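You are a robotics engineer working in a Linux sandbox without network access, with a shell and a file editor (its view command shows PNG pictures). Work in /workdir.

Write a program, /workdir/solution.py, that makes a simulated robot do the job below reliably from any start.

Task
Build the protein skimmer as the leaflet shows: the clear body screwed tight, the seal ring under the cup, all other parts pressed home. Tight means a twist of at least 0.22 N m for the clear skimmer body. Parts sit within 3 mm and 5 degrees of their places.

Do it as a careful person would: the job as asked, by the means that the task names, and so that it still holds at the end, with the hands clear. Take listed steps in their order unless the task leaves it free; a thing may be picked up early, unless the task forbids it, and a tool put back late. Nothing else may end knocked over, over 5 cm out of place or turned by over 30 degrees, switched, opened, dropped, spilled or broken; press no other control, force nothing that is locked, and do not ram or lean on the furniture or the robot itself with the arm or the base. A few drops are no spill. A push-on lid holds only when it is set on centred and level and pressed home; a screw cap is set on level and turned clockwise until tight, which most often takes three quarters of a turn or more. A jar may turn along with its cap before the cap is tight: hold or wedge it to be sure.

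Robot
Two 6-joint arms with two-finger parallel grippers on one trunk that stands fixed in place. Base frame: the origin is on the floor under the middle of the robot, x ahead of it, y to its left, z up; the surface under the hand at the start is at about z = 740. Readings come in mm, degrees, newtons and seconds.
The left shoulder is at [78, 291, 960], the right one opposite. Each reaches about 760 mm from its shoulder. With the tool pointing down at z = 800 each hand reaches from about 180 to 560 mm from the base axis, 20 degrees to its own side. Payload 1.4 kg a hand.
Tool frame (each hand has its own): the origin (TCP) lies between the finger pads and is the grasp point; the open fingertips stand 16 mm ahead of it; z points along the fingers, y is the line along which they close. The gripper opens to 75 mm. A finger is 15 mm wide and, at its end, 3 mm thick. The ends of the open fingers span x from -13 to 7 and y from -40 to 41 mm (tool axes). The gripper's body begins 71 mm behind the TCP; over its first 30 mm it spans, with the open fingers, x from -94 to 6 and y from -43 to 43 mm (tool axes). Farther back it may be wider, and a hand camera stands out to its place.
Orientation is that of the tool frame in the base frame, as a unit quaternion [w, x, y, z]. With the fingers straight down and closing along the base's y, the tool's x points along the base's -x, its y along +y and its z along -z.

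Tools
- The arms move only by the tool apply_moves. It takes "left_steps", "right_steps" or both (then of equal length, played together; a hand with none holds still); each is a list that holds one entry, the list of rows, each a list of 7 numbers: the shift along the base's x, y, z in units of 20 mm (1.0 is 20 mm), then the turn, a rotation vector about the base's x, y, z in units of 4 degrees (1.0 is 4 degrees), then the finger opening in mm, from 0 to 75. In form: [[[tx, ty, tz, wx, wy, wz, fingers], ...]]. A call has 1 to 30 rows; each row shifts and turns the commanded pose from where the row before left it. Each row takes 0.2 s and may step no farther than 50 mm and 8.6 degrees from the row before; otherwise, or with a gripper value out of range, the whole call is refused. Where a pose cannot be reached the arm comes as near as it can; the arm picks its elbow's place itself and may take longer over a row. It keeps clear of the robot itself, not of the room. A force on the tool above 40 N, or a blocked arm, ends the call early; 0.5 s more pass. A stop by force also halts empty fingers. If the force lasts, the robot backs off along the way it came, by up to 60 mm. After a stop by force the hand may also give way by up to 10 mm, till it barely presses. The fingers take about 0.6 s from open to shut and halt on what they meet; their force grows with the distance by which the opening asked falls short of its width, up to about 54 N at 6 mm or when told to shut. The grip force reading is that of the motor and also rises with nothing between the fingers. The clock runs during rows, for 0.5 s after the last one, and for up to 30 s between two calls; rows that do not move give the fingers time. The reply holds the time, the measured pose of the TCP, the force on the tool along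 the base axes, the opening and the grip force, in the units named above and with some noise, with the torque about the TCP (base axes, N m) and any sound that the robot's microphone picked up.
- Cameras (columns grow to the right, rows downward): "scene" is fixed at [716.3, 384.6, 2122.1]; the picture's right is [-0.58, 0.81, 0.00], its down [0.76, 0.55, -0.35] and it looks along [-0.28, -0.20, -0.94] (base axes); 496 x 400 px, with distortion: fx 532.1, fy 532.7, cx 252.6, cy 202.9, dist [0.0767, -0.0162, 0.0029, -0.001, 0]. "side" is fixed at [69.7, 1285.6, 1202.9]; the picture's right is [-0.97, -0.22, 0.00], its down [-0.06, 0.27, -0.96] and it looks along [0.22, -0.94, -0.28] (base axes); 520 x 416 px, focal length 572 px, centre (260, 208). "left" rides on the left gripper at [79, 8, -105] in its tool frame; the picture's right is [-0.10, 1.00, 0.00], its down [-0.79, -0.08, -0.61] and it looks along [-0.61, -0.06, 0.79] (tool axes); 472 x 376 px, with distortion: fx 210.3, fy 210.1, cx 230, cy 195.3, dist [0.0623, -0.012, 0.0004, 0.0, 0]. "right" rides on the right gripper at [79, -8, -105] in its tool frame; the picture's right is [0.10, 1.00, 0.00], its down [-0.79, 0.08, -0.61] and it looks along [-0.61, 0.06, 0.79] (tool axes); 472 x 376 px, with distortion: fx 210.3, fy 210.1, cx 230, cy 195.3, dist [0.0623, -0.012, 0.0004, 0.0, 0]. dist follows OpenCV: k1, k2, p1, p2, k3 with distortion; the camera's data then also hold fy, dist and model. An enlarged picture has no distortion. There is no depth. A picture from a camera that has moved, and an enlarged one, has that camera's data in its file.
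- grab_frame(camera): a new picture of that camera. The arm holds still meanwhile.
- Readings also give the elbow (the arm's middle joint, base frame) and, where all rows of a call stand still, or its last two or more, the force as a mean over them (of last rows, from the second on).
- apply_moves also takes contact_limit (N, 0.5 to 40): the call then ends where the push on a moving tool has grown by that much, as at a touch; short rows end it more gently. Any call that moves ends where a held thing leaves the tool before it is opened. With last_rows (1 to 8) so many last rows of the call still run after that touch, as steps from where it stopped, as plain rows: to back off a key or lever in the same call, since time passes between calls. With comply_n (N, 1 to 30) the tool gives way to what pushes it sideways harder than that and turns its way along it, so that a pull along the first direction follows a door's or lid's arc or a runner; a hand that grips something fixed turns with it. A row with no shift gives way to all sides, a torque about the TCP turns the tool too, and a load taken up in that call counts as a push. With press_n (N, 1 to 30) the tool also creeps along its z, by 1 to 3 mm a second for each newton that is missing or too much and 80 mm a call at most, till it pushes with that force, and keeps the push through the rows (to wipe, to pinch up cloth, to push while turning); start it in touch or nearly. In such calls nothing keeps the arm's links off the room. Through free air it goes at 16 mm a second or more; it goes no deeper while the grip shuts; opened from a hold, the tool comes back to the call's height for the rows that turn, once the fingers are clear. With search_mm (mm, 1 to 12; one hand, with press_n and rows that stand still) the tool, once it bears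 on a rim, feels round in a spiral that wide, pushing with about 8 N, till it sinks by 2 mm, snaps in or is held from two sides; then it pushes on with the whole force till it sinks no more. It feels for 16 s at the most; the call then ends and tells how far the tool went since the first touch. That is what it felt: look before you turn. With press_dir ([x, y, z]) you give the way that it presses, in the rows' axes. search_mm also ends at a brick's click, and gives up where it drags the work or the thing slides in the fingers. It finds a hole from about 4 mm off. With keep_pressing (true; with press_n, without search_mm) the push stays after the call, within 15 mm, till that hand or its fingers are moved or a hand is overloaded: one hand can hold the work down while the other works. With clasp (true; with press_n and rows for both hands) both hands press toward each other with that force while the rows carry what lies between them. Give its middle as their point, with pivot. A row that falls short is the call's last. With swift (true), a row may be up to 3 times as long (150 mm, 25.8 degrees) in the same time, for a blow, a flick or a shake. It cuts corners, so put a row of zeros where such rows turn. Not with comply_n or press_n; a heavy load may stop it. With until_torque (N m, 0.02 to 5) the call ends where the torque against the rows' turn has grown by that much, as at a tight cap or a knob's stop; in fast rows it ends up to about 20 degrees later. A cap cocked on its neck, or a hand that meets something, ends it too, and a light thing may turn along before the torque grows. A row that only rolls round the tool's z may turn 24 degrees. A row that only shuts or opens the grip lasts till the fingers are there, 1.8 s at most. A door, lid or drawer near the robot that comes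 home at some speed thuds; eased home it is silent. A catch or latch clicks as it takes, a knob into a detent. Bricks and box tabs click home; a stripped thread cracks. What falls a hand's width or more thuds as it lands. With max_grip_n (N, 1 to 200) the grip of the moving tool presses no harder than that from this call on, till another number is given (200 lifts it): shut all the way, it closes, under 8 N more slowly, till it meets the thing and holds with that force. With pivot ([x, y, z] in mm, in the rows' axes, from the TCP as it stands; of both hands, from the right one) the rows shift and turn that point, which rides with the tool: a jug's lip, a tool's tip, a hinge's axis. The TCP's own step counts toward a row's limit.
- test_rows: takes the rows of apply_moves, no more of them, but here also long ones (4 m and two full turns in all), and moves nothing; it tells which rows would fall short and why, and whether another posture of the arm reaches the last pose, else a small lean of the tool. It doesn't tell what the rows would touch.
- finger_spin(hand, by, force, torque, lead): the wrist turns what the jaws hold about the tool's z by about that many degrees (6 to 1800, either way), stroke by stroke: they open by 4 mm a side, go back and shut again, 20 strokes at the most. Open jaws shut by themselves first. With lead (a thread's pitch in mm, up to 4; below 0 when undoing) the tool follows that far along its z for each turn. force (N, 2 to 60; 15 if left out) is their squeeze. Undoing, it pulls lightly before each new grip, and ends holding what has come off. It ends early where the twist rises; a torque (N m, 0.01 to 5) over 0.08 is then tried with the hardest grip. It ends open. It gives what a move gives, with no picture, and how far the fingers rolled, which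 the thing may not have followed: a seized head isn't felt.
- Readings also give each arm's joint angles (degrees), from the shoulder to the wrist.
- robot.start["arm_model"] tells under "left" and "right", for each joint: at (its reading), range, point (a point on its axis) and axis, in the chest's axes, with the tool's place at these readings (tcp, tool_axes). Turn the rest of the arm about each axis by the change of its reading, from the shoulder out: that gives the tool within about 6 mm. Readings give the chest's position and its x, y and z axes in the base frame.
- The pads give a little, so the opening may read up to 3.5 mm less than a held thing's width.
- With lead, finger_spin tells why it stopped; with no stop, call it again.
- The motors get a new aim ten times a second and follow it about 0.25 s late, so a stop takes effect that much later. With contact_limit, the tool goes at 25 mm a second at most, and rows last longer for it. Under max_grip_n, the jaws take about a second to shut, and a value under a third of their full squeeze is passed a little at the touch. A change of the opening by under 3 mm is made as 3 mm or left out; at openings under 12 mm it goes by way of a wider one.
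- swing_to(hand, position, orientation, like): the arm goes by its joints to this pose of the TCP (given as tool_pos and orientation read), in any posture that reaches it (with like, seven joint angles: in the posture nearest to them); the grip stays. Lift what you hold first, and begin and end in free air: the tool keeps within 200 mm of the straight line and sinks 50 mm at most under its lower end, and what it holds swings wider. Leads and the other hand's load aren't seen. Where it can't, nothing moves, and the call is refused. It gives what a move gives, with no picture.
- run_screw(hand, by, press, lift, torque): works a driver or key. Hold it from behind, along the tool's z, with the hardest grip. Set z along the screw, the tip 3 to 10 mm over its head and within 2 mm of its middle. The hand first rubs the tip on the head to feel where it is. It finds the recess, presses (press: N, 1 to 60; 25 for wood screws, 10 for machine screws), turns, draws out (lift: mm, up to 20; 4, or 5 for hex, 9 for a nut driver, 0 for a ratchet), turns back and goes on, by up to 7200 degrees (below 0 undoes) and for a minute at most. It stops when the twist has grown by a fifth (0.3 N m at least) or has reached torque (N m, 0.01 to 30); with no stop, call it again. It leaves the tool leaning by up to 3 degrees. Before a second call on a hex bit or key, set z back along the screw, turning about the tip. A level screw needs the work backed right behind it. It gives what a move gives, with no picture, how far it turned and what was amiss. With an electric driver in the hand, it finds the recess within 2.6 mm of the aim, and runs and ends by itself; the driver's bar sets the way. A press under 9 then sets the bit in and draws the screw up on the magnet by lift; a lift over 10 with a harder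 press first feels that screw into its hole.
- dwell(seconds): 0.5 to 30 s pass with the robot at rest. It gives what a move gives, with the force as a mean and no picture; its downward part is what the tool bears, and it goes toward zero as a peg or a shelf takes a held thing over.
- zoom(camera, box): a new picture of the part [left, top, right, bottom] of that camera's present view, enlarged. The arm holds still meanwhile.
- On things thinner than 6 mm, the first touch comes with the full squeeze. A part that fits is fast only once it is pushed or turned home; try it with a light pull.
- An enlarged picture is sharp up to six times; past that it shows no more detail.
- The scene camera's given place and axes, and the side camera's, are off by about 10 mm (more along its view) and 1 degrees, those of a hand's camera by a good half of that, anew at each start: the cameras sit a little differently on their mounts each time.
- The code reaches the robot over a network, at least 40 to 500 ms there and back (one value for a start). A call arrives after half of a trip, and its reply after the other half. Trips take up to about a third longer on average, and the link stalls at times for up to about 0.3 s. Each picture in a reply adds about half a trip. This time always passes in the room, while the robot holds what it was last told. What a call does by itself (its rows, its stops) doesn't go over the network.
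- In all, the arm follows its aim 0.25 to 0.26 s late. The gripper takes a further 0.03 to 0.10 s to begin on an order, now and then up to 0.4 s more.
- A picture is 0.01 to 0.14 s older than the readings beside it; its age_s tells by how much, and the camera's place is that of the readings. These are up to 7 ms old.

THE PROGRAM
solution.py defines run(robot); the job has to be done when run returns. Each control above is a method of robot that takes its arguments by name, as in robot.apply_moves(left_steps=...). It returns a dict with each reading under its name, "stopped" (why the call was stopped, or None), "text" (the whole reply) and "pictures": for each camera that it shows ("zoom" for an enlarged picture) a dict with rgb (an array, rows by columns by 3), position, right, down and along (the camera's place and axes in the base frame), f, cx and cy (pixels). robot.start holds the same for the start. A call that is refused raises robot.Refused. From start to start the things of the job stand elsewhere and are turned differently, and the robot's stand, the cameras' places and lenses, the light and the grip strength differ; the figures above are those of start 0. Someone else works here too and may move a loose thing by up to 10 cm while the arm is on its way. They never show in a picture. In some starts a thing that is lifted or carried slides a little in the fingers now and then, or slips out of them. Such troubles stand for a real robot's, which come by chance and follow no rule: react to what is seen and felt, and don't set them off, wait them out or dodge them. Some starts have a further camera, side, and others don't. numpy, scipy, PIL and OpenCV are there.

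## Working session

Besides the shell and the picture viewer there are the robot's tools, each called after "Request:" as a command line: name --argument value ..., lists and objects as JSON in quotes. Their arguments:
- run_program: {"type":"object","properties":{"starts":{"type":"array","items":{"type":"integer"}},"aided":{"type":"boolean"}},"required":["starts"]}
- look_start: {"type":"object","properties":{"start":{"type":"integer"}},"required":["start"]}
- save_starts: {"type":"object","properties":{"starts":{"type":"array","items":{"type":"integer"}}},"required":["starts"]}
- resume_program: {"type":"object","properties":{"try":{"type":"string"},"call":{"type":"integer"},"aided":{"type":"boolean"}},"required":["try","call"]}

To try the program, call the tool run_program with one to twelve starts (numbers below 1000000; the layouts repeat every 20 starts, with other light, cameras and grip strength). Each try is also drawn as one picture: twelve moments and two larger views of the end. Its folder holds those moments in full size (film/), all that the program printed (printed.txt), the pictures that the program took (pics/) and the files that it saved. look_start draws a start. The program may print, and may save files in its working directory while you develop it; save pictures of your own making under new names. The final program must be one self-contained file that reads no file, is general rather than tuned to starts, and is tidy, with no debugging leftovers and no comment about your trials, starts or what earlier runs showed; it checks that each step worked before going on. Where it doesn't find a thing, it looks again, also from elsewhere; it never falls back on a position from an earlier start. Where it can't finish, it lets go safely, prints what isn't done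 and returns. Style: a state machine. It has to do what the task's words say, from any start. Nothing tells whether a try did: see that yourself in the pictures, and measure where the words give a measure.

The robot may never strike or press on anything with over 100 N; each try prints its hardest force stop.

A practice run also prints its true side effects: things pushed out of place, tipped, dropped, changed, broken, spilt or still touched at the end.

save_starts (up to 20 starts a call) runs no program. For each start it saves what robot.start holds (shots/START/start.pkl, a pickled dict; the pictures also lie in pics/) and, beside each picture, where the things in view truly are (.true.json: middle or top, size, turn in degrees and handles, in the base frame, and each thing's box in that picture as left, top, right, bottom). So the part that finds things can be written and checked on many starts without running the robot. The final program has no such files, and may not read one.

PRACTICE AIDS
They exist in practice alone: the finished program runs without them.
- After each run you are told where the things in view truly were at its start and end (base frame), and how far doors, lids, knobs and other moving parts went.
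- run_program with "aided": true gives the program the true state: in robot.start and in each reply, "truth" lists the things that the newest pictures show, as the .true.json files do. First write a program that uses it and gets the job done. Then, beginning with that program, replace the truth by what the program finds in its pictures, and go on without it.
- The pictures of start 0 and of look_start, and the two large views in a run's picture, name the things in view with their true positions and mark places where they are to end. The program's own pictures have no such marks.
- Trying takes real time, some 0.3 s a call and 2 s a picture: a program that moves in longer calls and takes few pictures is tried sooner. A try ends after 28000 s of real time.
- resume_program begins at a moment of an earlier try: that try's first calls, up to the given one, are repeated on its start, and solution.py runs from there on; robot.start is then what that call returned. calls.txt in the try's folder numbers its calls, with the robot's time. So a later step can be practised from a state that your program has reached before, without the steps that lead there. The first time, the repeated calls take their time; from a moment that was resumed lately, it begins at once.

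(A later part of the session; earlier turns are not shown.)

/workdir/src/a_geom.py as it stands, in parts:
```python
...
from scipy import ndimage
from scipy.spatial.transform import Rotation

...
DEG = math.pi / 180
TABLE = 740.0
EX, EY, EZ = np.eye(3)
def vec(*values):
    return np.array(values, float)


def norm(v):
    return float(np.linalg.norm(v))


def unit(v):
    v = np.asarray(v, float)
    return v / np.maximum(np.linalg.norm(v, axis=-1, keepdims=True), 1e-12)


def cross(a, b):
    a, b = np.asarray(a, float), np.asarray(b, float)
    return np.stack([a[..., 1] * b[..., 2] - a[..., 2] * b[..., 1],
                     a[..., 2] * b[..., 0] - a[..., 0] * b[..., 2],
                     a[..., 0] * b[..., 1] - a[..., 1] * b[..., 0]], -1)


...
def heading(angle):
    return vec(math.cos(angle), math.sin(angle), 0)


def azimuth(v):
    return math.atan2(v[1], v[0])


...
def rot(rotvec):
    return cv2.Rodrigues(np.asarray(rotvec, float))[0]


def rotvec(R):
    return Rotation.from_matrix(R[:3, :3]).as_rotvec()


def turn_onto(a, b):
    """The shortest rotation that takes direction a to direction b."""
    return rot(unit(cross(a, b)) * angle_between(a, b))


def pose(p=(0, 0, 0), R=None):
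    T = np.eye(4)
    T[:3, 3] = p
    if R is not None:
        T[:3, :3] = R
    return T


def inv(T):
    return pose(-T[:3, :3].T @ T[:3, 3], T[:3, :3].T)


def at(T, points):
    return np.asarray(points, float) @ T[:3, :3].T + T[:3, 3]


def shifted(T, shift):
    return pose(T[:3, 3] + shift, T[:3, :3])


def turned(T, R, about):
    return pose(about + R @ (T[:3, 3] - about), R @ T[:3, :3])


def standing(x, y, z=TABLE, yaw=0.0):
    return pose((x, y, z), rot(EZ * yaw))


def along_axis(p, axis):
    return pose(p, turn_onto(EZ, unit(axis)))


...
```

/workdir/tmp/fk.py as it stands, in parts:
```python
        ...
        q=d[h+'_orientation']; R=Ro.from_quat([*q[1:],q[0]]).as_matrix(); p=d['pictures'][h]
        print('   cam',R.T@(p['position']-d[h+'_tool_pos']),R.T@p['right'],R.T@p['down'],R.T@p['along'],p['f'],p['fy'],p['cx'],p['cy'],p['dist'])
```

View /workdir/tmp/a.png

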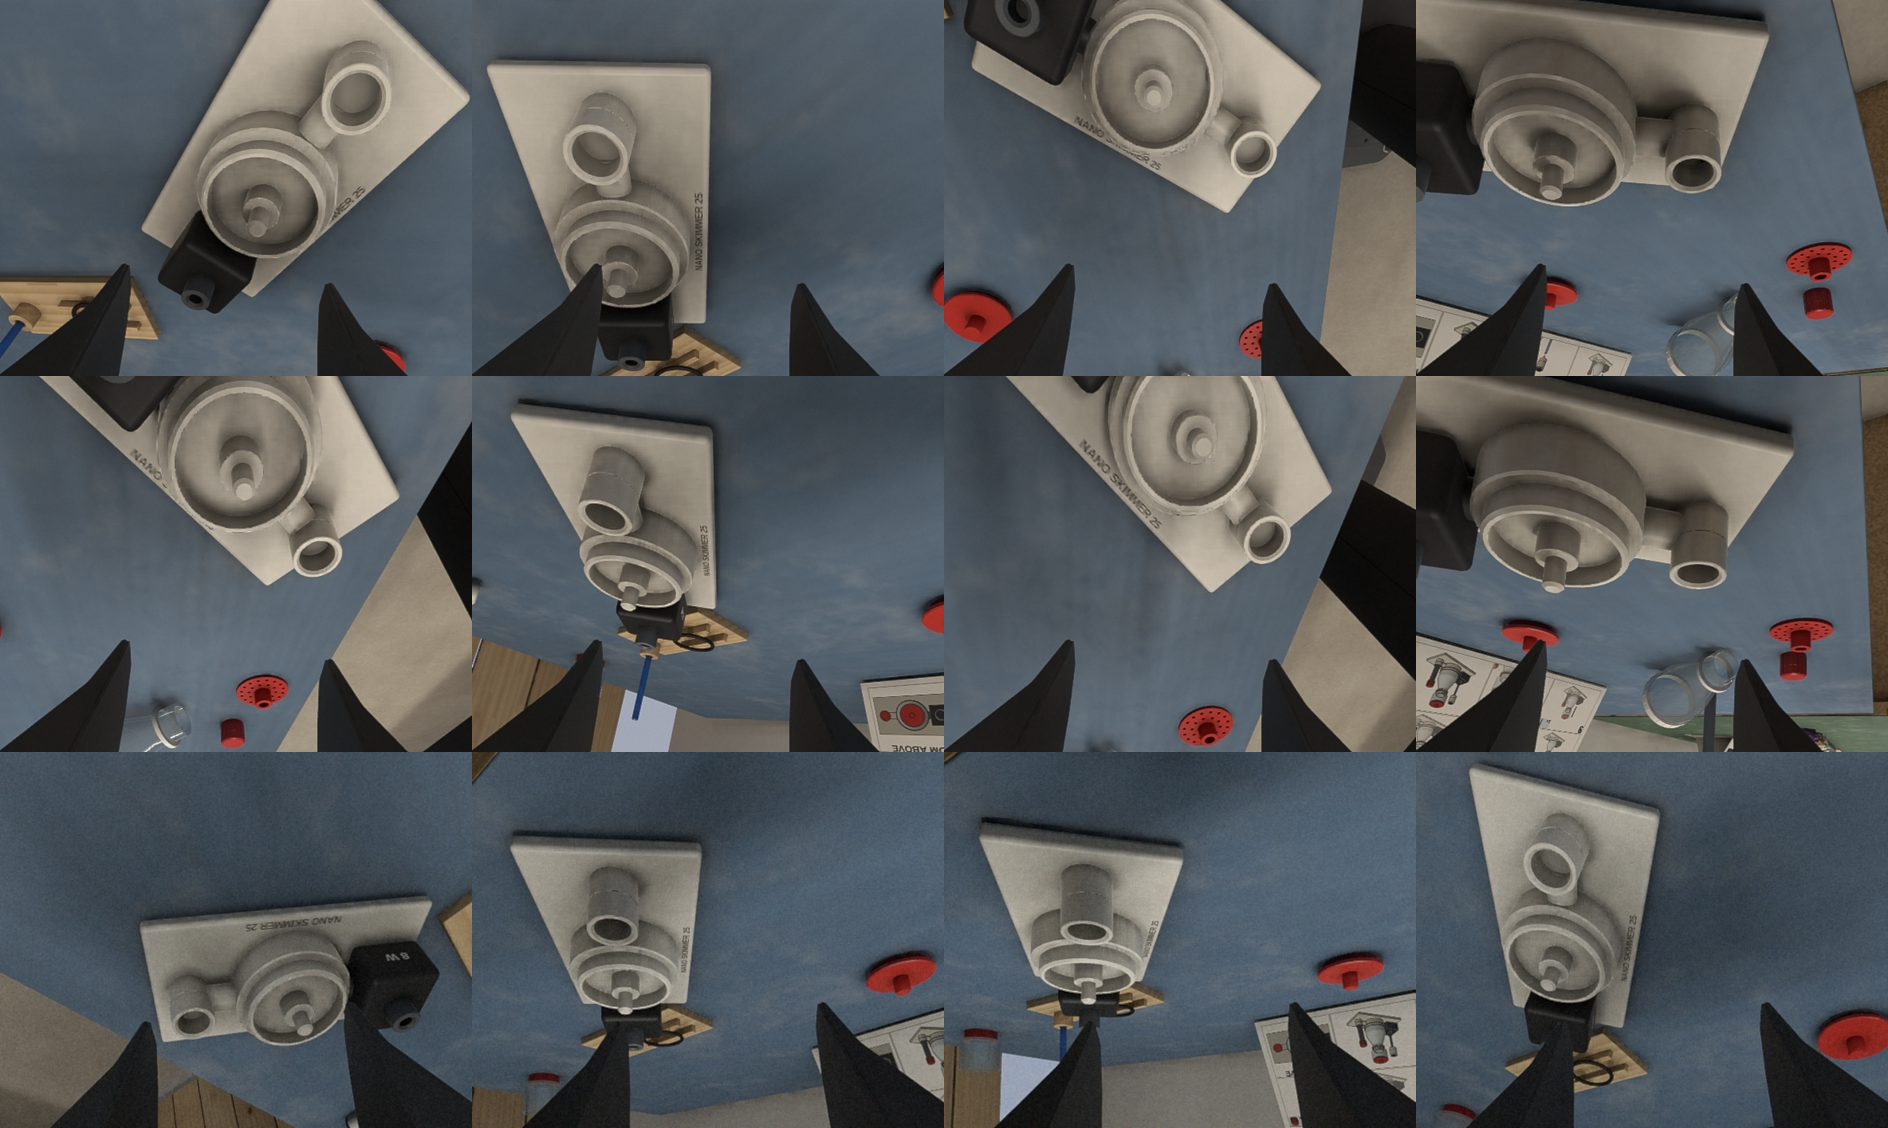

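```bash
cd /workdir; sed -i 's/^from scipy.spatial.transform/from scipy.spatial import ConvexHull\nfrom scipy.spatial.transform/' src/a_geom.py
cat > src/b_solids.py <<'E'
# ------------------------------------------------------------------ solids
# A shape is a list of solids. A solid gives the edges that an eye sees on it and the hits of rays.

UNKNOWN, BLUE_TOP, WHITE, RED, BLACK, GREY, WOOD, BLUE, CLEAR, FINGER = range(10)


def dashes(a, b, spacing):
    """Points strewn along the line from a to b, and its direction at each."""
    n = max(1, int(norm(b - a) / spacing))
    s = (np.arange(n)[:, None] + 0.5) / n
    return a + s * (b - a), np.tile(unit(b - a), (n, 1))


class Lathe:
    """A solid of revolution. Its profile of (radius, height) runs outward, up and back in."""

    def __init__(self, colour, profile, place=None, fitted=True):
        self.colour, self.fitted = colour, fitted
        self.place = np.eye(4) if place is None else place
        self.a = np.array(profile, float)
        self.b = np.roll(self.a, -1, 0)
        step = unit(self.b - self.a)
        self.normals = np.c_[step[:, 1], -step[:, 0]]
        self.corners = self.a[((step * np.roll(step, 1, 0)).sum(1) < 0.85) & (self.a[:, 0] > 0)]
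        low, high = self.a[:, 1].min(), self.a[:, 1].max()
        self.middle = vec(0, 0, (low + high) / 2)
        self.bound = math.hypot(self.a[:, 0].max(), (high - low) / 2)

    def edges(self, eye, spacing):
        found = []
        for r, z in self.corners:
            t = np.linspace(0, 2 * math.pi, max(12, int(2 * math.pi * r / spacing)), endpoint=False)
            found.append((np.c_[r * np.cos(t), r * np.sin(t), 0 * t + z],
                          np.c_[-np.sin(t), np.cos(t), 0 * t]))
        for a, b, n in zip(self.a, self.b, self.normals):
            if n[0] < 0.3 or b[1] - a[1] < 2:
                continue
            c = (a[0] + n[1] / n[0] * (a[1] - eye[2])) / max(math.hypot(eye[0], eye[1]), 1e-6)
            for sign in (-1, 1) if abs(c) < 1 else ():
                out = heading(azimuth(eye) + sign * math.acos(c))
                found.append(dashes(out * a[0] + EZ * a[1], out * b[0] + EZ * b[1], spacing))
        return found

    def hits(self, eye, rays):
        (r0, z0), (r1, z1) = self.a.T, self.b.T
        flat = np.abs(z1 - z0) < 1e-6
        slope = (r1 - r0) / np.where(flat, 1, z1 - z0)
        r_eye = r0 + slope * (eye[2] - z0)
        dx, dy, dz = rays.T[:, :, None]
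        qa = dx * dx + dy * dy - (slope * dz) ** 2
        qb = eye[0] * dx + eye[1] * dy - r_eye * slope * dz
        square = qb * qb - qa * (eye[0] ** 2 + eye[1] ** 2 - r_eye ** 2)
        with np.errstate(all="ignore"):
            t = np.where(flat, (z0 - eye[2]) / dz, (-qb - np.sign(self.normals[:, 0]) * np.sqrt(square)) / qa)
            x, y, z = eye[0] + t * dx, eye[1] + t * dy, eye[2] + t * dz
            r = np.hypot(x, y)
            inside = np.where(flat, (r - r0) * (r - r1) <= 0, (z - z0) * (z - z1) <= 0)
        t = np.where(inside & (t > 0), t, np.inf)
        face = t.argmin(1)
        t = t.min(1)
        out = unit((eye + np.where(np.isfinite(t), t, 0)[:, None] * rays) * vec(1, 1, 0))
        return t, out * self.normals[face, :1] + EZ * self.normals[face, 1:]


class Block:
    """The convex hull of some points. A rounded one shows its outline only."""

    def __init__(self, colour, points, rounded=False, fitted=True):
        self.colour, self.rounded, self.fitted = colour, rounded, fitted
        self.place = np.eye(4)
        self.points = np.array(points, float)
        hull = ConvexHull(self.points)
        self.planes = hull.equations
        self.seams = [(np.delete(hull.simplices[f], k), f, g)
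                      for f, around in enumerate(hull.neighbors) for k, g in enumerate(around)
                      if f < g and self.planes[f, :3] @ self.planes[g, :3] < 0.9999]
        self.middle = self.points.mean(0)
        self.bound = np.linalg.norm(self.points - self.middle, axis=1).max()

    def edges(self, eye, spacing):
        front = self.planes @ np.r_[eye, 1] > 0
        found = []
        for ends, f, g in self.seams:
            a, b = self.points[ends]
            crease = front[f] and not self.rounded and self.planes[f, :3] @ self.planes[g, :3] < 0.85
            if (front[f] != front[g] or crease) and norm(b - a) > 2.5:
                found.append(dashes(a, b, spacing))
        return found

    def hits(self, eye, rays):
        rate = rays @ self.planes[:, :3].T
        with np.errstate(all="ignore"):
            t = -(self.planes @ np.r_[eye, 1]) / rate
        entering = np.where(rate < 0, t, -np.inf)
        enter, leave = entering.max(1), np.where(rate > 0, t, np.inf).min(1)
        return np.where((enter < leave) & (enter > 0), enter, np.inf), self.planes[entering.argmax(1), :3]


def box(colour, low, high, rounding=0.0, fitted=True):
    low, high = np.array(low, float), np.array(high, float)
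    signs = np.array([(x, y, z) for x in (-1, 1) for y in (-1, 1) for z in (-1, 1)])
    core = (low + high) / 2 + signs * ((high - low) / 2 - rounding)
    if not rounding:
        return Block(colour, core, fitted=fitted)
    bulge = np.vstack([np.eye(3), (1 - np.eye(3)) / math.sqrt(2)]) * rounding
    return Block(colour, np.vstack([core + signs * b for b in bulge]), rounded=True, fitted=fitted)


class Thing:
    """A shape at a pose."""

    def __init__(self, shape, T):
        self.shape, self.T = shape, T

    @property
    def origin(self):
        return self.T[:3, 3]

    @property
    def axis(self):
        return self.T[:3, 2]


def cast(things, eye, rays):
    """Distance, colour and upward part of the normal where each ray first meets something opaque."""
    with np.errstate(all="ignore"):
        far = np.where(rays[:, 2] < -0.05, (TABLE - 0.5 - eye[2]) / rays[:, 2], np.inf)
    colour = np.where(np.isfinite(far), BLUE_TOP, UNKNOWN)
    up = np.ones(len(rays))
    far = far + 30
    for thing in things:
        for solid in thing.shape:
            if solid.colour == CLEAR:
                continue
            T = thing.T @ solid.place
            to = at(T, solid.middle) - eye
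            near = np.flatnonzero(to @ to - (rays @ to) ** 2 < solid.bound ** 2)
            if len(near):
                t, normal = solid.hits(at(inv(T), eye), rays[near] @ T[:3, :3])
                first = t < far[near]
                near = near[first]
                far[near], colour[near], up[near] = t[first], solid.colour, normal[first] @ T[2, :3]
    return far, colour, up
E
cat > src/d_vision.py <<'E'
# ------------------------------------------------------------------ pictures and edge fitting

# Colours as multiples of the table's red, green and blue.
COLOURS = np.array([(1, 1, 1), (1, 1, 1), (2.35, 1.7, 1.25), (2.1, 0.36, 0.26), (0.45, 0.33, 0.25),
                    (0.85, 0.68, 0.56), (2.2, 1.3, 0.65), (0.35, 0.62, 1.05), (1.2, 1.12, 1.03),
                    (0.5, 0.37, 0.28)])


def table_colour(rgb):
    """The usual colour of the bluish pixels."""
    pixels = cv2.blur(rgb, (5, 5))[::4, ::4].reshape(-1, 3).astype(float) + 1
    blueness = pixels[:, 2] / pixels[:, 0]
    usable = (pixels[:, 2] > 35) & (pixels[:, 2] < 1.7 * pixels[:, 1])
    chosen = usable & (blueness > 0.85 * np.percentile(blueness[usable], 90)) if usable.any() else ~usable
    return np.median(pixels[chosen], 0)


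class View:
    """A picture as from a pinhole camera at pose T, in multiples of the table's colour."""

    def __init__(self, picture, table=None):
        rgb = np.ascontiguousarray(picture["rgb"])
        self.f, self.centre = picture["f"], vec(picture["cx"], picture["cy"])
        if picture.get("dist") is not None:
            K = np.array([[self.f, 0, self.centre[0]], [0, self.f, self.centre[1]], [0, 0, 1]])
            lens = K.copy()
            lens[1, 1] = picture.get("fy", self.f)
            maps = cv2.initUndistortRectifyMap(lens, np.asarray(picture["dist"], float), None, K,
                                               rgb.shape[1::-1], cv2.CV_32FC1)
            rgb = cv2.remap(rgb, *maps, cv2.INTER_LINEAR, borderMode=cv2.BORDER_REPLICATE)
        u, _, v = np.linalg.svd(np.column_stack([picture["right"], picture["down"], picture["along"]]))
        self.T = pose(picture["position"], u @ v)
        self.rgb = rgb
        self.size = vec(*rgb.shape[1::-1])
        self.table = table_colour(rgb) if table is None else table
        self.image = (rgb / self.table).astype(np.float32)
        self.blurred = {}

    @property
    def origin(self):
        return self.T[:3, 3]

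    def project(self, points):
        p = at(inv(self.T), points)
        return self.centre + self.f * p[..., :2] / np.maximum(p[..., 2:], 1.0)

    def rays(self, pixels):
        p = (np.asarray(pixels, float) - self.centre) / self.f
        return unit(np.concatenate([p, np.ones_like(p[..., :1])], -1)) @ self.T[:3, :3].T

    def on_level(self, pixels, z):
        rays = self.rays(pixels)
        return self.origin + rays * (z - self.origin[2]) / np.minimum(rays[..., 2:], -1e-3)

    def shows(self, pixels, margin=2):
        return ((pixels >= margin) & (pixels <= self.size - 1 - margin)).all(-1)

    def sample(self, pixels, blur):
        if blur not in self.blurred:
            self.blurred[blur] = cv2.GaussianBlur(self.image, (0, 0), blur)
        return cv2.remap(self.blurred[blur], pixels.astype(np.float32), None, cv2.INTER_LINEAR,
                         borderMode=cv2.BORDER_REPLICATE)


class Outline:
    """The edges of one thing that a view should show, and the change of colour across each."""

    def __init__(self, view, thing, world, spacing=5.0, side=1.5):
        self.view, self.thing = view, thing
        eye = view.origin
        spacing *= norm(thing.origin - eye) / view.f
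        parts = [(at(T, p), t @ T[:3, :3].T, np.full(len(p), solid.colour))
                 for solid in thing.shape if solid.fitted for T in [thing.T @ solid.place]
                 for p, t in solid.edges(at(inv(T), eye), spacing)]
        points, tangents, colours = (np.concatenate(c) for c in zip(*parts))
        pixels = view.project(points)
        along = view.project(points + tangents * 0.1) - pixels
        distance = np.linalg.norm(points - eye, axis=1)
        keep = view.shows(pixels) & (np.linalg.norm(along, axis=1) * distance > 0.025 * view.f)
        keep[keep] = cast(world, eye, view.rays(pixels[keep]))[0] > distance[keep] - 0.6
        points, pixels, colours = points[keep], pixels[keep], colours[keep]
        normals = unit(along[keep])[:, ::-1] * vec(-1, 1)
        (_, c0, up0), (_, c1, up1) = (cast(world, eye, view.rays(pixels + s * normals)) for s in (-side, side))
        shade0, shade1 = 0.68 + 0.32 * np.maximum(up0, -0.4), 0.68 + 0.32 * np.maximum(up1, -0.4)
        a, b = COLOURS[c0] * shade0[:, None], COLOURS[c1] * shade1[:, None]
        spread = 0.06 * (a[:, :, None] * a[:, None] + b[:, :, None] * b[:, None]) + 0.03 * np.eye(3)
        probe = unit(np.linalg.solve(spread, (b - a)[:, :, None])[:, :, 0])
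        contrast = (probe * (b - a)).sum(1)
        clear = colours == CLEAR
        unsigned = clear | (c0 == UNKNOWN) | (c1 == UNKNOWN)
        probe[unsigned] = unit(vec(1, 0.6, 0.3))
        contrast[unsigned] = np.where(clear[unsigned], 0.2, 0.5)
        own = np.where(clear, c0 == c1, (c0 == colours) | (c1 == colours))
        keep = own & (contrast > 0.11) & (((c0 != FINGER) & (c1 != FINGER)) | (colours == FINGER))
        self.local = at(inv(thing.T), points[keep])
        self.normals, self.probe, self.contrast = normals[keep], probe[keep], contrast[keep]
        self.unsigned = unsigned[keep]
        self.trust = np.where(unsigned | (c0 == c1), 0.5, 1.0)[keep]

    def __len__(self):
        return len(self.local)

    def points(self):
        return at(self.thing.T, self.local)

    def pixels(self):
        return self.view.project(self.points())

    def steps(self, pixels, blur):
        """How much of the expected step in colour shows at these pixels (one row for each edge point)."""
        across = self.normals[:, None] * blur
        step = self.view.sample(pixels + across, blur) - self.view.sample(pixels - across, blur)
        step = (step * self.probe[:, None]).sum(2) / (0.55 * self.contrast[:, None])
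        return np.where(self.unsigned[:, None], np.abs(step), step)

    def scores(self, shifts, blur):
        """How well the outline suits the picture when moved by each of these shifts (0 to 1)."""
        if len(self) < 8:
            return np.zeros(len(shifts))
        steps = np.clip(self.steps(self.pixels()[:, None] + shifts, blur), -0.2, 0.8) / 0.8
        return self.trust @ steps / self.trust.sum()

    def search(self, reach):
        """Finds up to three edges in the picture across from each edge point."""
        pixels = self.pixels()
        offsets = np.arange(-reach - 1, reach + 1.5)
        line = pixels[:, None] + offsets[:, None] * self.normals[:, None]
        along = self.normals[:, None, ::-1] * vec(1.5, -1.5)
        steps = sum(self.steps(line + k * along, 0.9) for k in (-1, 0, 1)) / 3
        before, middle, after = steps[:, :-2], steps[:, 1:-1], steps[:, 2:]
        peaks = np.where((middle > before) & (middle >= after) & (middle > 0.15), middle, 0)
        where = offsets[1:-1] + 0.5 * (before - after) / np.minimum(before - 2 * middle + after, -1e-6)
        best = np.argsort(-peaks * np.exp(-0.5 * (offsets[1:-1] / reach) ** 2), 1)[:, :3]
        self.strength = np.minimum(np.take_along_axis(peaks, best, 1), 1.0)
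        self.found = np.take_along_axis(where, best, 1) + (pixels * self.normals).sum(1)[:, None]

    def misfit(self, slack):
        """Each point's distance from its likeliest edge, and the weight that this deserves."""
        misses = self.found - (self.pixels() * self.normals).sum(1)[:, None]
        weights = self.strength / (1 + (misses / slack) ** 2) ** 2
        best = weights.argmax(1)[:, None]
        return np.take_along_axis(misses, best, 1)[:, 0], np.take_along_axis(weights, best, 1)[:, 0] * self.trust

    def slopes(self):
        """Change of each point's place along its normal, in pixels, for a shift of that point."""
        p = at(inv(self.view.T), self.points())
        depth = np.c_[self.normals, -(self.normals * p[:, :2]).sum(1) / p[:, 2]]
        return (depth * self.view.f / p[:, 2:]) @ self.view.T[:3, :3].T

    def support(self):
        """The share of the outline that has an edge right on it."""
        if len(self) < 8:
            return 0.0
        misses = self.found - (self.pixels() * self.normals).sum(1)[:, None]
        return float(self.trust @ ((np.abs(misses) < 1.3) & (self.strength > 0.2)).any(1) / self.trust.sum())


class Freedom:
    """Lets some things or views move as one, about a pivot, with given spreads of shift and turn."""

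    def __init__(self, members, shift, turn, pivot=None, axes=None):
        self.members = members
        self.pivot = np.array(members[0].origin if pivot is None else pivot)
        self.basis = np.kron(np.eye(2), np.eye(3) if axes is None else axes) \
            * np.r_[np.broadcast_to(shift, 3), np.broadcast_to(turn, 3)]
        self.used = np.zeros(6)
        self.spread = self.basis @ self.basis.T

    def move(self, amount):
        self.used += amount
        self.displace(self.basis @ amount)

    def displace(self, twist):
        for member in self.members:
            member.T = shifted(turned(member.T, rot(twist[3:]), self.pivot), twist[:3])
        self.pivot = self.pivot + twist[:3]


def fit(pairs, world, freedoms, reaches=(10, 5, 3)):
    """Moves what is free till the outlines of the (view, thing) pairs lie on the pictures' edges."""
    for reach in reaches:
        outlines = [Outline(view, thing, world) for view, thing in pairs]
        seen = [o for o in outlines if len(o) >= 8]
        for outline in seen:
            outline.search(reach)
        for slack in np.geomspace(reach * 0.7, max(0.9, reach * 0.2), 5):
            H = np.eye(6 * len(freedoms))
            g = -np.concatenate([f.used for f in freedoms])
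            for outline in seen:
                misses, weights = outline.misfit(slack)
                points, slopes = outline.points(), outline.slopes()
                J = np.hstack([((outline.thing in f.members) - (outline.view in f.members))
                               * np.c_[slopes, cross(points - f.pivot, slopes)] @ f.basis for f in freedoms])
                weights = weights / (1.5 * max(1.0, slack / 2)) ** 2
                H += J.T @ (J * weights[:, None])
                g += J.T @ (misses * weights)
            for freedom, amount in zip(freedoms, np.linalg.solve(H, g).reshape(-1, 6)):
                freedom.move(amount)
    spread = np.linalg.inv(H)
    for k, freedom in enumerate(freedoms):
        freedom.spread = freedom.basis @ spread[6 * k:6 * k + 6, 6 * k:6 * k + 6] @ freedom.basis.T
    return [outline.support() for outline in outlines]


def best_shift(view, things, world, reach):
    """The shift in pixels, up to `reach`, that lays the things' outlines best on the picture, and its score."""
    stride = max(2, round(reach / 14))
    grid = np.arange(-reach, reach + 1, stride)
    shifts = np.stack(np.meshgrid(grid, grid), -1).reshape(-1, 2).astype(float)
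    outlines = [Outline(view, thing, world, spacing=8, side=stride) for thing in things]
    total = max(sum(len(o) for o in outlines), 1)
    scores = sum(o.scores(shifts, float(stride)) * len(o) / total for o in outlines)
    scores = scores * (1 - 0.15 * (shifts ** 2).sum(1) / reach ** 2)
    return shifts[scores.argmax()], float(scores.max())
E
cat > exp/dev.py <<'E'
# offline helpers
import glob, os, json, pickle, time, sys
for _f in sorted(glob.glob('/workdir/src/[a-y]_*.py')): exec(compile(open(_f).read(),_f,'exec'))
exec(open('/workdir/exp/common.py').read())
def draw(view,things,world=None,scale=2,crop=None):
    world=things if world is None else world
    im=cv2.resize(np.clip(view.rgb*(150/view.table.max()),0,255).astype(np.uint8),None,fx=scale,fy=scale,interpolation=cv2.INTER_CUBIC)
    for t in things:
        o=Outline(view,t,world,spacing=4)
        for p,tr in zip(o.pixels(),o.trust):
            cv2.circle(im,(int(((p[0]+.5)*scale-.5)*16),int(((p[1]+.5)*scale-.5)*16)),14,(0,255,0) if tr==1 else (255,255,0),-1,cv2.LINE_AA,4)
    return im
def sheet(ims,cols,name='/workdir/tmp/a.png'):
    h=max(i.shape[0] for i in ims); w=max(i.shape[1] for i in ims)
    ims=[cv2.copyMakeBorder(i,0,h-i.shape[0],0,w-i.shape[1],0) for i in ims]
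    while len(ims)%cols: ims.append(ims[0]*0)
    cv2.imwrite(name,np.vstack([np.hstack(ims[i:i+cols]) for i in range(0,len(ims),cols)])[:,:,::-1])
def aim_view(view,things,world,reach):
    sh,sc=best_shift(view,things,world,reach)
    u=view.project(things[0].origin)
    view.T=turned(view.T,turn_onto(view.rays(u+sh),view.rays(u)),view.origin)
    return sh,sc
def calibrate(make,params,items,iters=3,reaches=(4,3),fixed=(),prior=1.5,verbose=True):
    """items: (view, thing, extra world, freedom factory); thing.shape is set from make(params)"""
    names=[n for n in params if n not in fixed]; p0=dict(params)
    for it in range(iters):
        shape=make(params); H=np.eye(len(names))/prior**2; g=np.array([(p0[n]-params[n])/prior**2 for n in names]); sup=[]
        alts=[make({**params,n:params[n]+0.02}) for n in names]
        for view,thing,extra,mk in items:
            thing.shape=shape; world=[thing]+extra
            fr=mk(view,thing); sup+=fit([(view,thing)],world,[fr],reaches)
            o=Outline(view,thing,world,spacing=3)
            if len(o)<10: continue
            o.search(reaches[-1]); m,w=o.misfit(1.5); sl=o.slopes(); pts=o.points()
            Jp=np.c_[sl,cross(pts-fr.pivot,sl)]@fr.basis*(1 if thing in fr.members else -1)
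            sp=3*norm(thing.origin-view.origin)/view.f
            def allpts(sh):
                return [ (at(T,p),t@T[:3,:3].T) for s in sh if s.fitted for T in [thing.T@s.place] for p,t in s.edges(at(inv(T),view.origin),sp)]
            A=allpts(shape); P=np.vstack([a[0] for a in A])
            from scipy.spatial import cKDTree
            idx=cKDTree(P).query(pts)[1]; J=[]
            for alt in alts:
                B=allpts(alt)
                if len(B)==len(A) and all(len(a[0])==len(b[0]) for a,b in zip(A,B)): D=np.vstack([b[0] for b in B])[idx]-pts
                else:
                    Q=np.vstack([b[0] for b in B]); D=Q[cKDTree(Q).query(pts)[1]]-pts
                j=(D*sl).sum(1)/0.02
                j[np.abs(j)>3*np.linalg.norm(sl,axis=1)]=0
                J.append(j)
            J=np.array(J).T; w=w/2
            Hpp=Jp.T@(Jp*w[:,None])+np.eye(6); Hps=Jp.T@(J*w[:,None])
            H+=J.T@(J*w[:,None])-Hps.T@np.linalg.solve(Hpp,Hps)
            g+=J.T@(m*w)-Hps.T@np.linalg.solve(Hpp,Jp.T@(m*w)-fr.used)
        d=np.linalg.solve(H,g); sd=np.sqrt(np.diag(np.linalg.inv(H)))
        for n,x in zip(names,d): params[n]=params[n]+float(x)
        if verbose: print('support',np.mean(sup).round(3),np.min(sup).round(3),'step',np.abs(d).max().round(2))
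    print({n:round(params[n],2) for n in params}); print('weak',[(n,round(float(s),2)) for n,s in zip(names,sd) if s>0.15])
    for view,thing,*_ in items: thing.shape=make(params)
    return params
E
cat > tmp/base1.py <<'E'
exec(open('/workdir/exp/dev.py').read())
def make(p):
    g=type('G',(),p)
    return [box(WHITE,(-92,-50,0),(92,50,g.h),g.rd),
      Lathe(WHITE,[(0,g.h),(g.r1,g.h),(g.r1,g.z1),(g.r2,g.z1),(g.r2,g.z2),(g.r3,g.z2),(g.r3,g.z3),(g.r4,g.z3),(g.r4,g.z4),(g.r5,g.z4),(g.r5,g.z5),(0,g.z5)],pose((g.cx,0,0))),
      Lathe(WHITE,[(0,g.h),(g.sr,g.h),(g.sr,g.sz),(g.si,g.sz),(g.si,g.sf),(0,g.sf)],pose((g.sx,0,0))),
      Lathe(WHITE,[(0,34),(10,34),(10,53),(0,53)],along_axis((0,0,20),EX),fitted=False),
      box(BLACK,(g.p0,-g.pw,g.h-1),(g.p1,g.pw,g.pz),g.pr),
      Lathe(GREY,[(0,g.pz),(g.tr,g.pz),(g.tr,66),(g.ti,66),(g.ti,g.pz+1),(0,g.pz+1)],pose((g.tx,0,0)))]
P=dict(h=8,rd=2,r1=38,z1=28,r2=33,z2=38,r3=30,z3=28,r4=9,z4=42,r5=5,z5=54,cx=0,sr=14,sz=40,si=11,sf=22,sx=64,p0=-88,p1=-42,pw=23,pz=52,pr=3,tr=8.5,ti=4.5,tx=-65)
if __name__=='__main__':
    L=pickle.load(open('runs/004_start4/log.pkl','rb'))
    ims=[];items=[]
    for k,p in enumerate(L):
        if p['tag']!='zoom': continue
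        v=View(p,table_colour(L[k-1]['rgb'])); t=[t for t in p['truth'] if t['name']=='skimmer base'][0]
        b=Thing(make(P),standing(*t['centre'][:2],yaw=t['yaw']*DEG)); T0=v.T.copy()
        t0=time.time()
        sh=aim_view(v,[b],[b],50)
        s=fit([(v,b)],[b],[Freedom([v],10,4*DEG)],(20,12,8,5))
        print(k,sh,s,v.T[:3,3]-T0[:3,3],rotvec(v.T[:3,:3]@T0[:3,:3].T)/DEG,round(time.time()-t0,2))
        ims.append(draw(v,[b]))
    sheet([ims[i] for i in (0,3,7,16)],2)
E
python3 tmp/base1.py
```

```text
1 (array([26., 22.]), 0.47008190561395075) [0.53601108033241] [1.41 0.21 2.33] [-2.76  3.39 -2.4 ] 0.07
3 (array([26.,  6.]), 0.3475278945155204) [0.453551912568306] [ 7.01 -1.83  1.58] [-1.23  4.91 -2.07] 0.06
5 (array([-30.,  42.]), 0.22703096965926803) [0.7037037037037037] [  0.94 -14.07   4.54] [-2.41  5.1  -1.98] 0.04
7 (array([-26.,  50.]), 0.16975687127954786) [0.29557522123893804] [-1.86 -5.18 -7.21] [-0.66  7.06 -1.29] 0.05
9 (array([-42.,  26.]), 0.2692590455729914) [0.5117773019271948] [ -5.95 -12.46   1.21] [-3.59  4.49 -2.01] 0.04
11 (array([22., -2.]), 0.5113297746191487) [0.5060975609756098] [12.55 -9.78 -1.34] [-1.86  3.23 -1.62] 0.05
13 (array([-42.,  30.]), 0.28195432237850987) [0.6693121693121693] [  3.84 -17.04   1.41] [-2.05  5.24 -1.53] 0.04
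15 (array([-22.,  50.]), 0.11928358429210298) [0.13664596273291926] [  7.35 -13.94   9.11] [-5.49  5.2   4.68] 0.05
17 (array([22., -6.]), 0.46705419680605254) [0.5311077389984825] [10.96 -7.39 -3.52] [-2.24  3.94 -1.71] 0.06
19 (array([-22.,  50.]), 0.17107237517186905) [0.5823045267489712] [ -1.48 -16.03  -0.67] [-0.73  5.53 -1.66] 0.05
21 (array([26., 34.]), 0.32428157615916314) [0.5] [ 1.05 -6.45  5.17] [-1.33  4.76 -1.4 ] 0.05
23 (array([26., 22.]), 0.3216314017459248) [0.5849335302806499] [ 5.95 -0.81  5.92] [-1.82  5.45 -1.76] 0.06
25 (array([-38.,  -2.]), 0.20201100765559446) [0.3986371379897785] [ -0.62 -10.03  -1.7 ] [-3.53  5.31 -0.95] 0.05
27 (array([-10.,  30.]), 0.1261388972079777) [0.13060428849902533] [-2.22  5.72 -0.72] [-1.46  2.69 -0.85] 0.05
29 (array([18., 42.]), 0.29235741580221436) [0.5891783567134269] [  0.54 -12.46   6.25] [-0.91  3.48 -1.86] 0.04
31 (array([34., 38.]), 0.3937255002843598) [0.48326639892904955] [  1.05 -12.01  -3.58] [-0.87  4.9  -1.1 ] 0.06
33 (array([  6., -18.]), 0.31980908922741264) [0.53125] [ 9.65 -5.23 -1.76] [-1.77  0.14 -6.03] 0.06
35 (array([26., 10.]), 0.4253766053455952) [0.5433715220949263] [-1.79 12.11  4.68] [ 1.53 -0.04 -6.23] 0.05
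37 (array([22., 14.]), 0.33101233631789034) [0.4655436447166922] [-3.2   6.38 10.97] [ 4.21  0.68 -5.31] 0.05
39 (array([26., 10.]), 0.37401650770138534) [0.5507692307692308] [ 3.47 10.23  4.26] [-0.67  0.18 -6.53] 0.05
41 (array([26.,  2.]), 0.41194934159213076) [0.5301794453507341] [4.53 8.05 6.38] [ 1.73 -0.23 -6.17] 0.05
43 (array([ 18., -14.]), 0.37811412422280094) [0.4609375] [ 5.28 -3.67 -1.43] [-0.78 -3.26 -5.38] 0.05
45 (array([ 10., -18.]), 0.36817442866198097) [0.6254237288135593] [10.42 -2.   -2.4 ] [-2.1   0.02 -5.94] 0.05
47 (array([14., 30.]), 0.3265258932798655) [0.5033003300330033] [-8.   -2.09  3.51] [ 2.66  1.8  -4.49] 0.05
49 (array([26.,  6.]), 0.469228791672131) [0.553125] [2.92 7.94 6.04] [ 1.65 -0.45 -6.37] 0.06
51 (array([  2., -22.]), 0.28027498846697335) [0.4601910828025478] [ 3.8  -2.52  0.1 ] [-1.85  0.25 -5.77] 0.06
53 (array([  2., -18.]), 0.3411717949088869) [0.6040061633281972] [ 8.82 -5.95 -2.92] [-1.94  0.32 -6.39] 0.06
55 (array([  2., -26.]), 0.28773075402157916) [0.5783333333333334] [ 3.47 -3.24 -0.74] [-1.53  0.97 -5.68] 0.05
57 (array([ 14., -14.]), 0.3739789213813602) [0.4681181959564541] [ 6.47 -1.54  1.08] [-1.65 -1.39 -5.45] 0.05
59 (array([18., -6.]), 0.46607851575270043) [0.5251908396946565] [ 6.52  2.27 -5.18] [-2.33 -2.02 -5.61] 0.05
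61 (array([22.,  2.]), 0.39740028668480143) [0.5195783132530121] [8.9  7.93 1.27] [-0.62  0.34 -6.49] 0.06
63 (array([ 10., -18.]), 0.3873898474761097) [0.46859903381642515] [ 1.39 -5.   -2.09] [-2.6  -3.39 -4.33] 0.05
```

View /workdir/tmp/a.png

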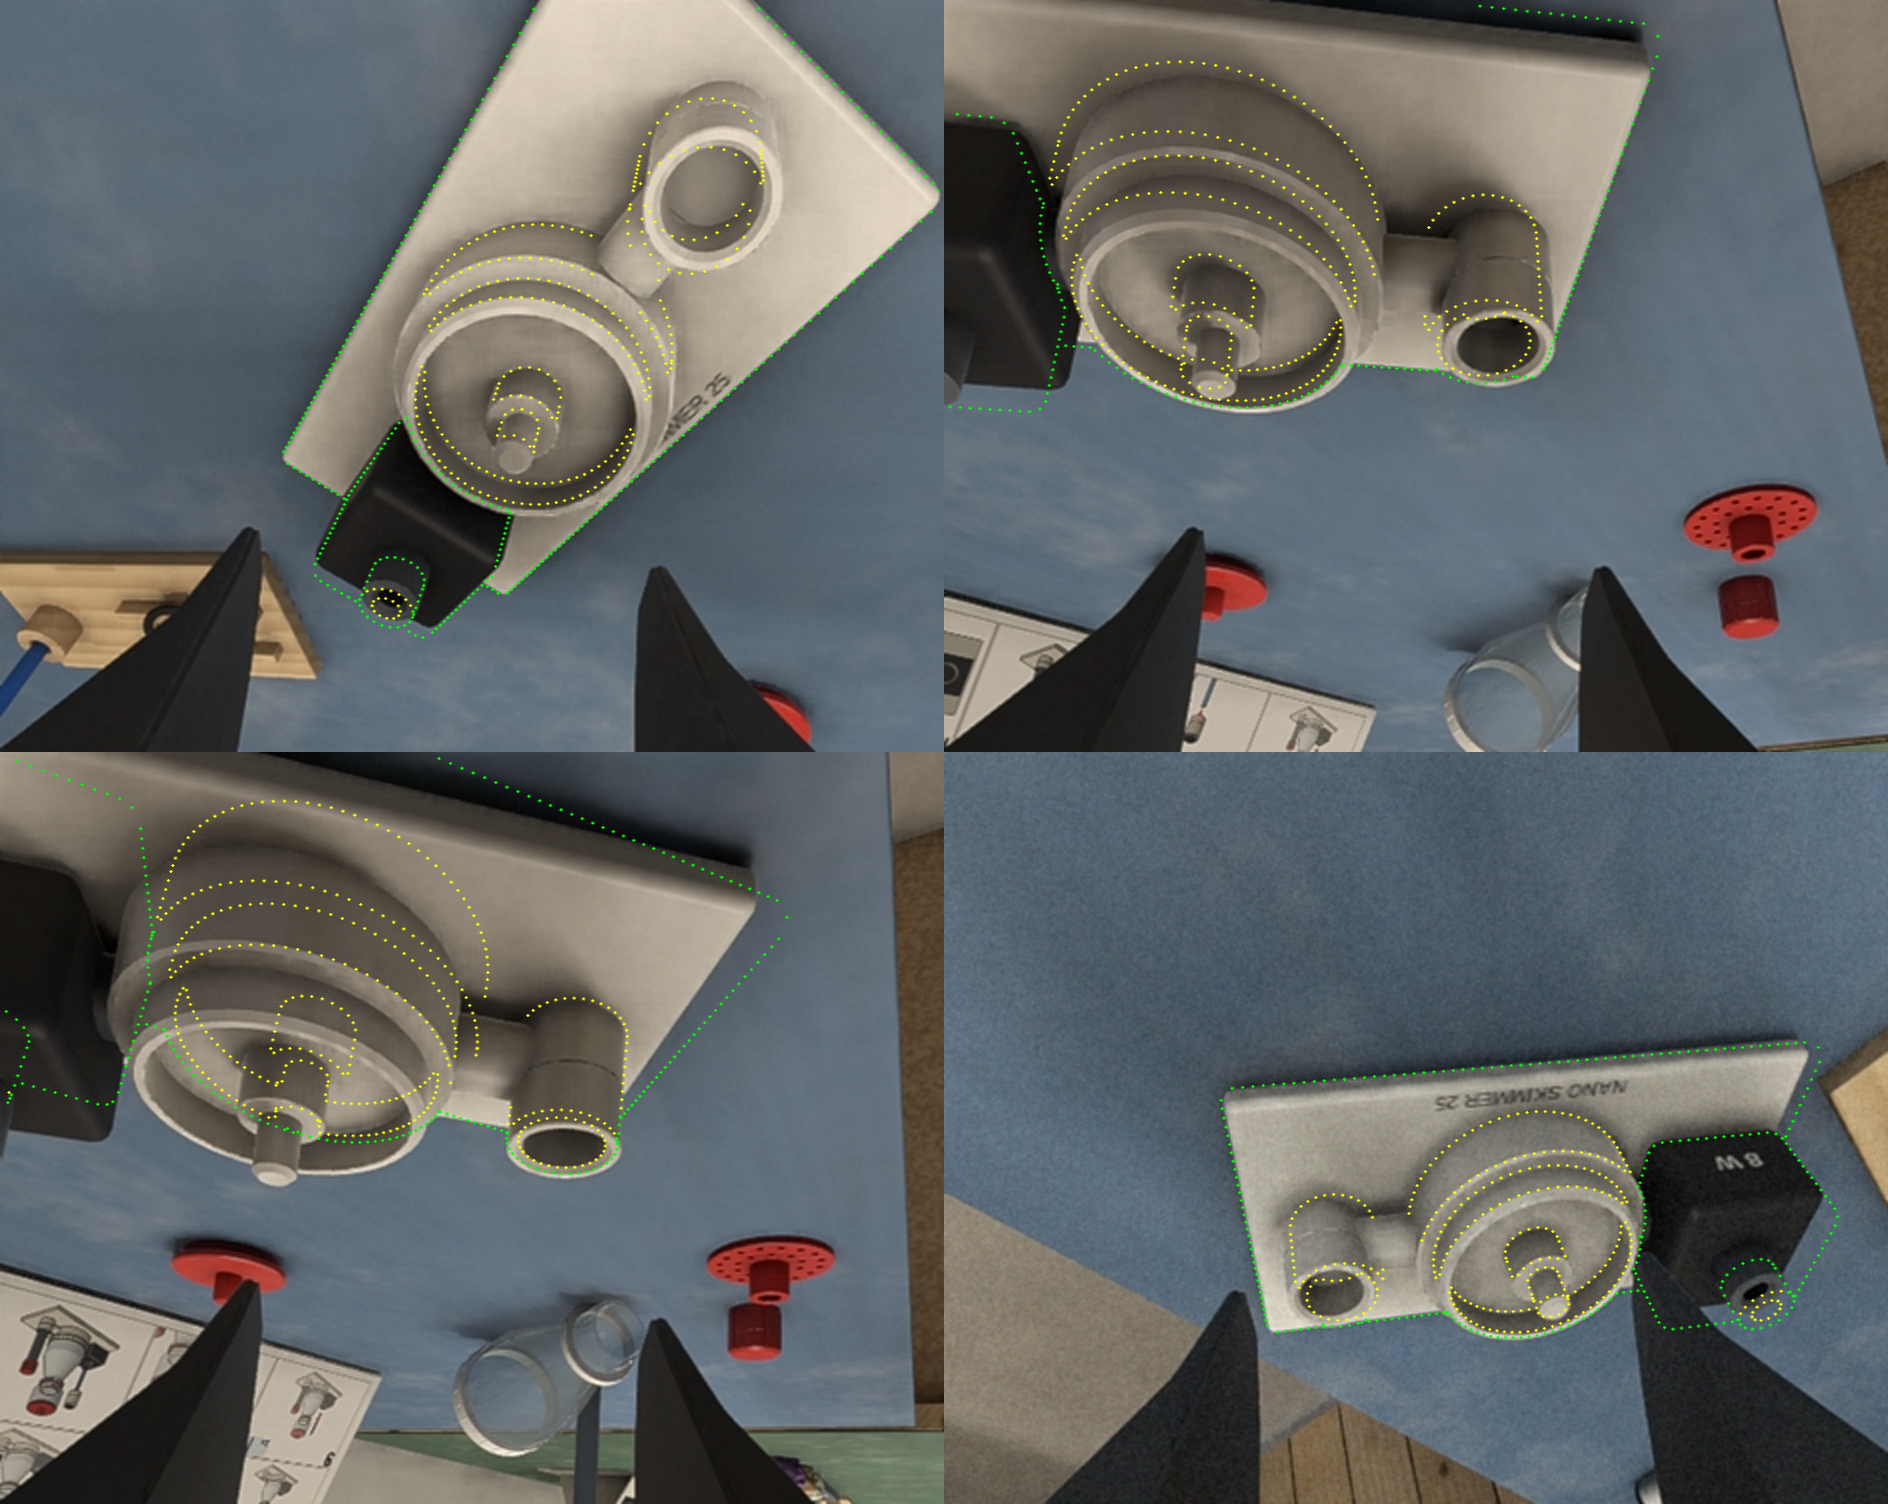

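```bash
cd /workdir; cat > tmp/base2.py <<'E'
__name__='x'
exec(open('/workdir/tmp/base1.py').read())
P.update(z1=30,z2=40,z3=30,z4=45,z5=57,sz=42,pz=50,h=9)
L=pickle.load(open('runs/004_start4/log.pkl','rb'))
def load():
    items=[]
    for k,p in enumerate(L):
        if p['tag']!='zoom': continue
        v=View(p,table_colour(L[k-1]['rgb'])); t=[t for t in p['truth'] if t['name']=='skimmer base'][0]
        b=Thing(make(P),standing(*t['centre'][:2],yaw=t['yaw']*DEG)); v.T0=v.T.copy(); v.p=p
        v.T=turned(v.T,rot(vec(-2,4.7,-1.6)*DEG if k<32 else vec(0,0,-5.8)*DEG),v.origin)
        v.T=shifted(v.T,vec(2,-9,1) if k<32 else vec(5,0,0))
        sh=aim_view(v,[b],[b],40)
        s=fit([(v,b)],[b],[Freedom([v],10,4*DEG)],(20,12,8,5))
        if s[0]>0.4: items.append((v,b,[],lambda v,t:Freedom([v],10,4*DEG)))
    print(len(items))
    return items
items=load()
calibrate(make,P,items,4,(10,8),prior=3)
items=load()
calibrate(make,P,items,5,(6,4),prior=3)
sheet([draw(items[i][0],[items[i][1]]) for i in (0,3,7,16)],2)
pickle.dump([(v.p['cam'],v.T,v.T0,v.p['reading'],v.p['cmd']) for v,*_ in items],open('tmp/kin4.pkl','wb'))
E
python3 tmp/base2.py
```

```text
32
support 0.59 0.493 step 2.23
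support 0.682 0.547 step 0.92
support 0.707 0.593 step 0.87
support 0.727 0.628 step 0.73
{'h': 9.51, 'rd': 2.81, 'r1': 39.07, 'z1': 31.08, 'r2': 33.44, 'z2': 41.52, 'r3': 30.16, 'z3': 31.17, 'r4': 9.76, 'z4': 45.26, 'r5': 4.88, 'z5': 58.34, 'cx': 0.03, 'sr': 13.95, 'sz': 41.47, 'si': 10.62, 'sf': 23.41, 'sx': 67.34, 'p0': -90.15, 'p1': -41.36, 'pw': 24.87, 'pz': 49.62, 'pr': 6.35, 'tr': 8.76, 'ti': 4.55, 'tx': -65.8}
weak [('h', 0.2), ('rd', 0.25), ('z1', 0.16), ('z3', 0.17), ('z4', 0.17), ('z5', 0.18), ('sz', 0.17), ('sf', 0.54), ('p0', 0.29), ('p1', 0.21), ('pz', 0.22), ('pr', 0.25), ('ti', 0.2), ('tx', 0.22)]
32
support 0.739 0.63 step 1.1
support 0.759 0.663 step 1.01
support 0.771 0.676 step 0.52
support 0.772 0.679 step 0.31
support 0.772 0.677 step 0.21
{'h': 10.69, 'rd': 3.25, 'r1': 39.16, 'z1': 32.04, 'r2': 33.48, 'z2': 42.5, 'r3': 30.15, 'z3': 32.2, 'r4': 9.79, 'z4': 46.23, 'r5': 4.88, 'z5': 59.31, 'cx': -0.01, 'sr': 13.84, 'sz': 41.99, 'si': 10.06, 'sf': 26.55, 'sx': 67.99, 'p0': -89.76, 'p1': -42.04, 'pw': 24.86, 'pz': 48.37, 'pr': 4.84, 'tr': 8.91, 'ti': 5.0, 'tx': -65.84}
weak [('h', 0.19), ('rd', 0.24), ('z1', 0.16), ('z3', 0.16), ('z4', 0.17), ('z5', 0.18), ('sz', 0.16), ('sf', 0.34), ('p0', 0.25), ('p1', 0.19), ('pz', 0.19), ('pr', 0.25), ('ti', 0.16), ('tx', 0.21)]
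```

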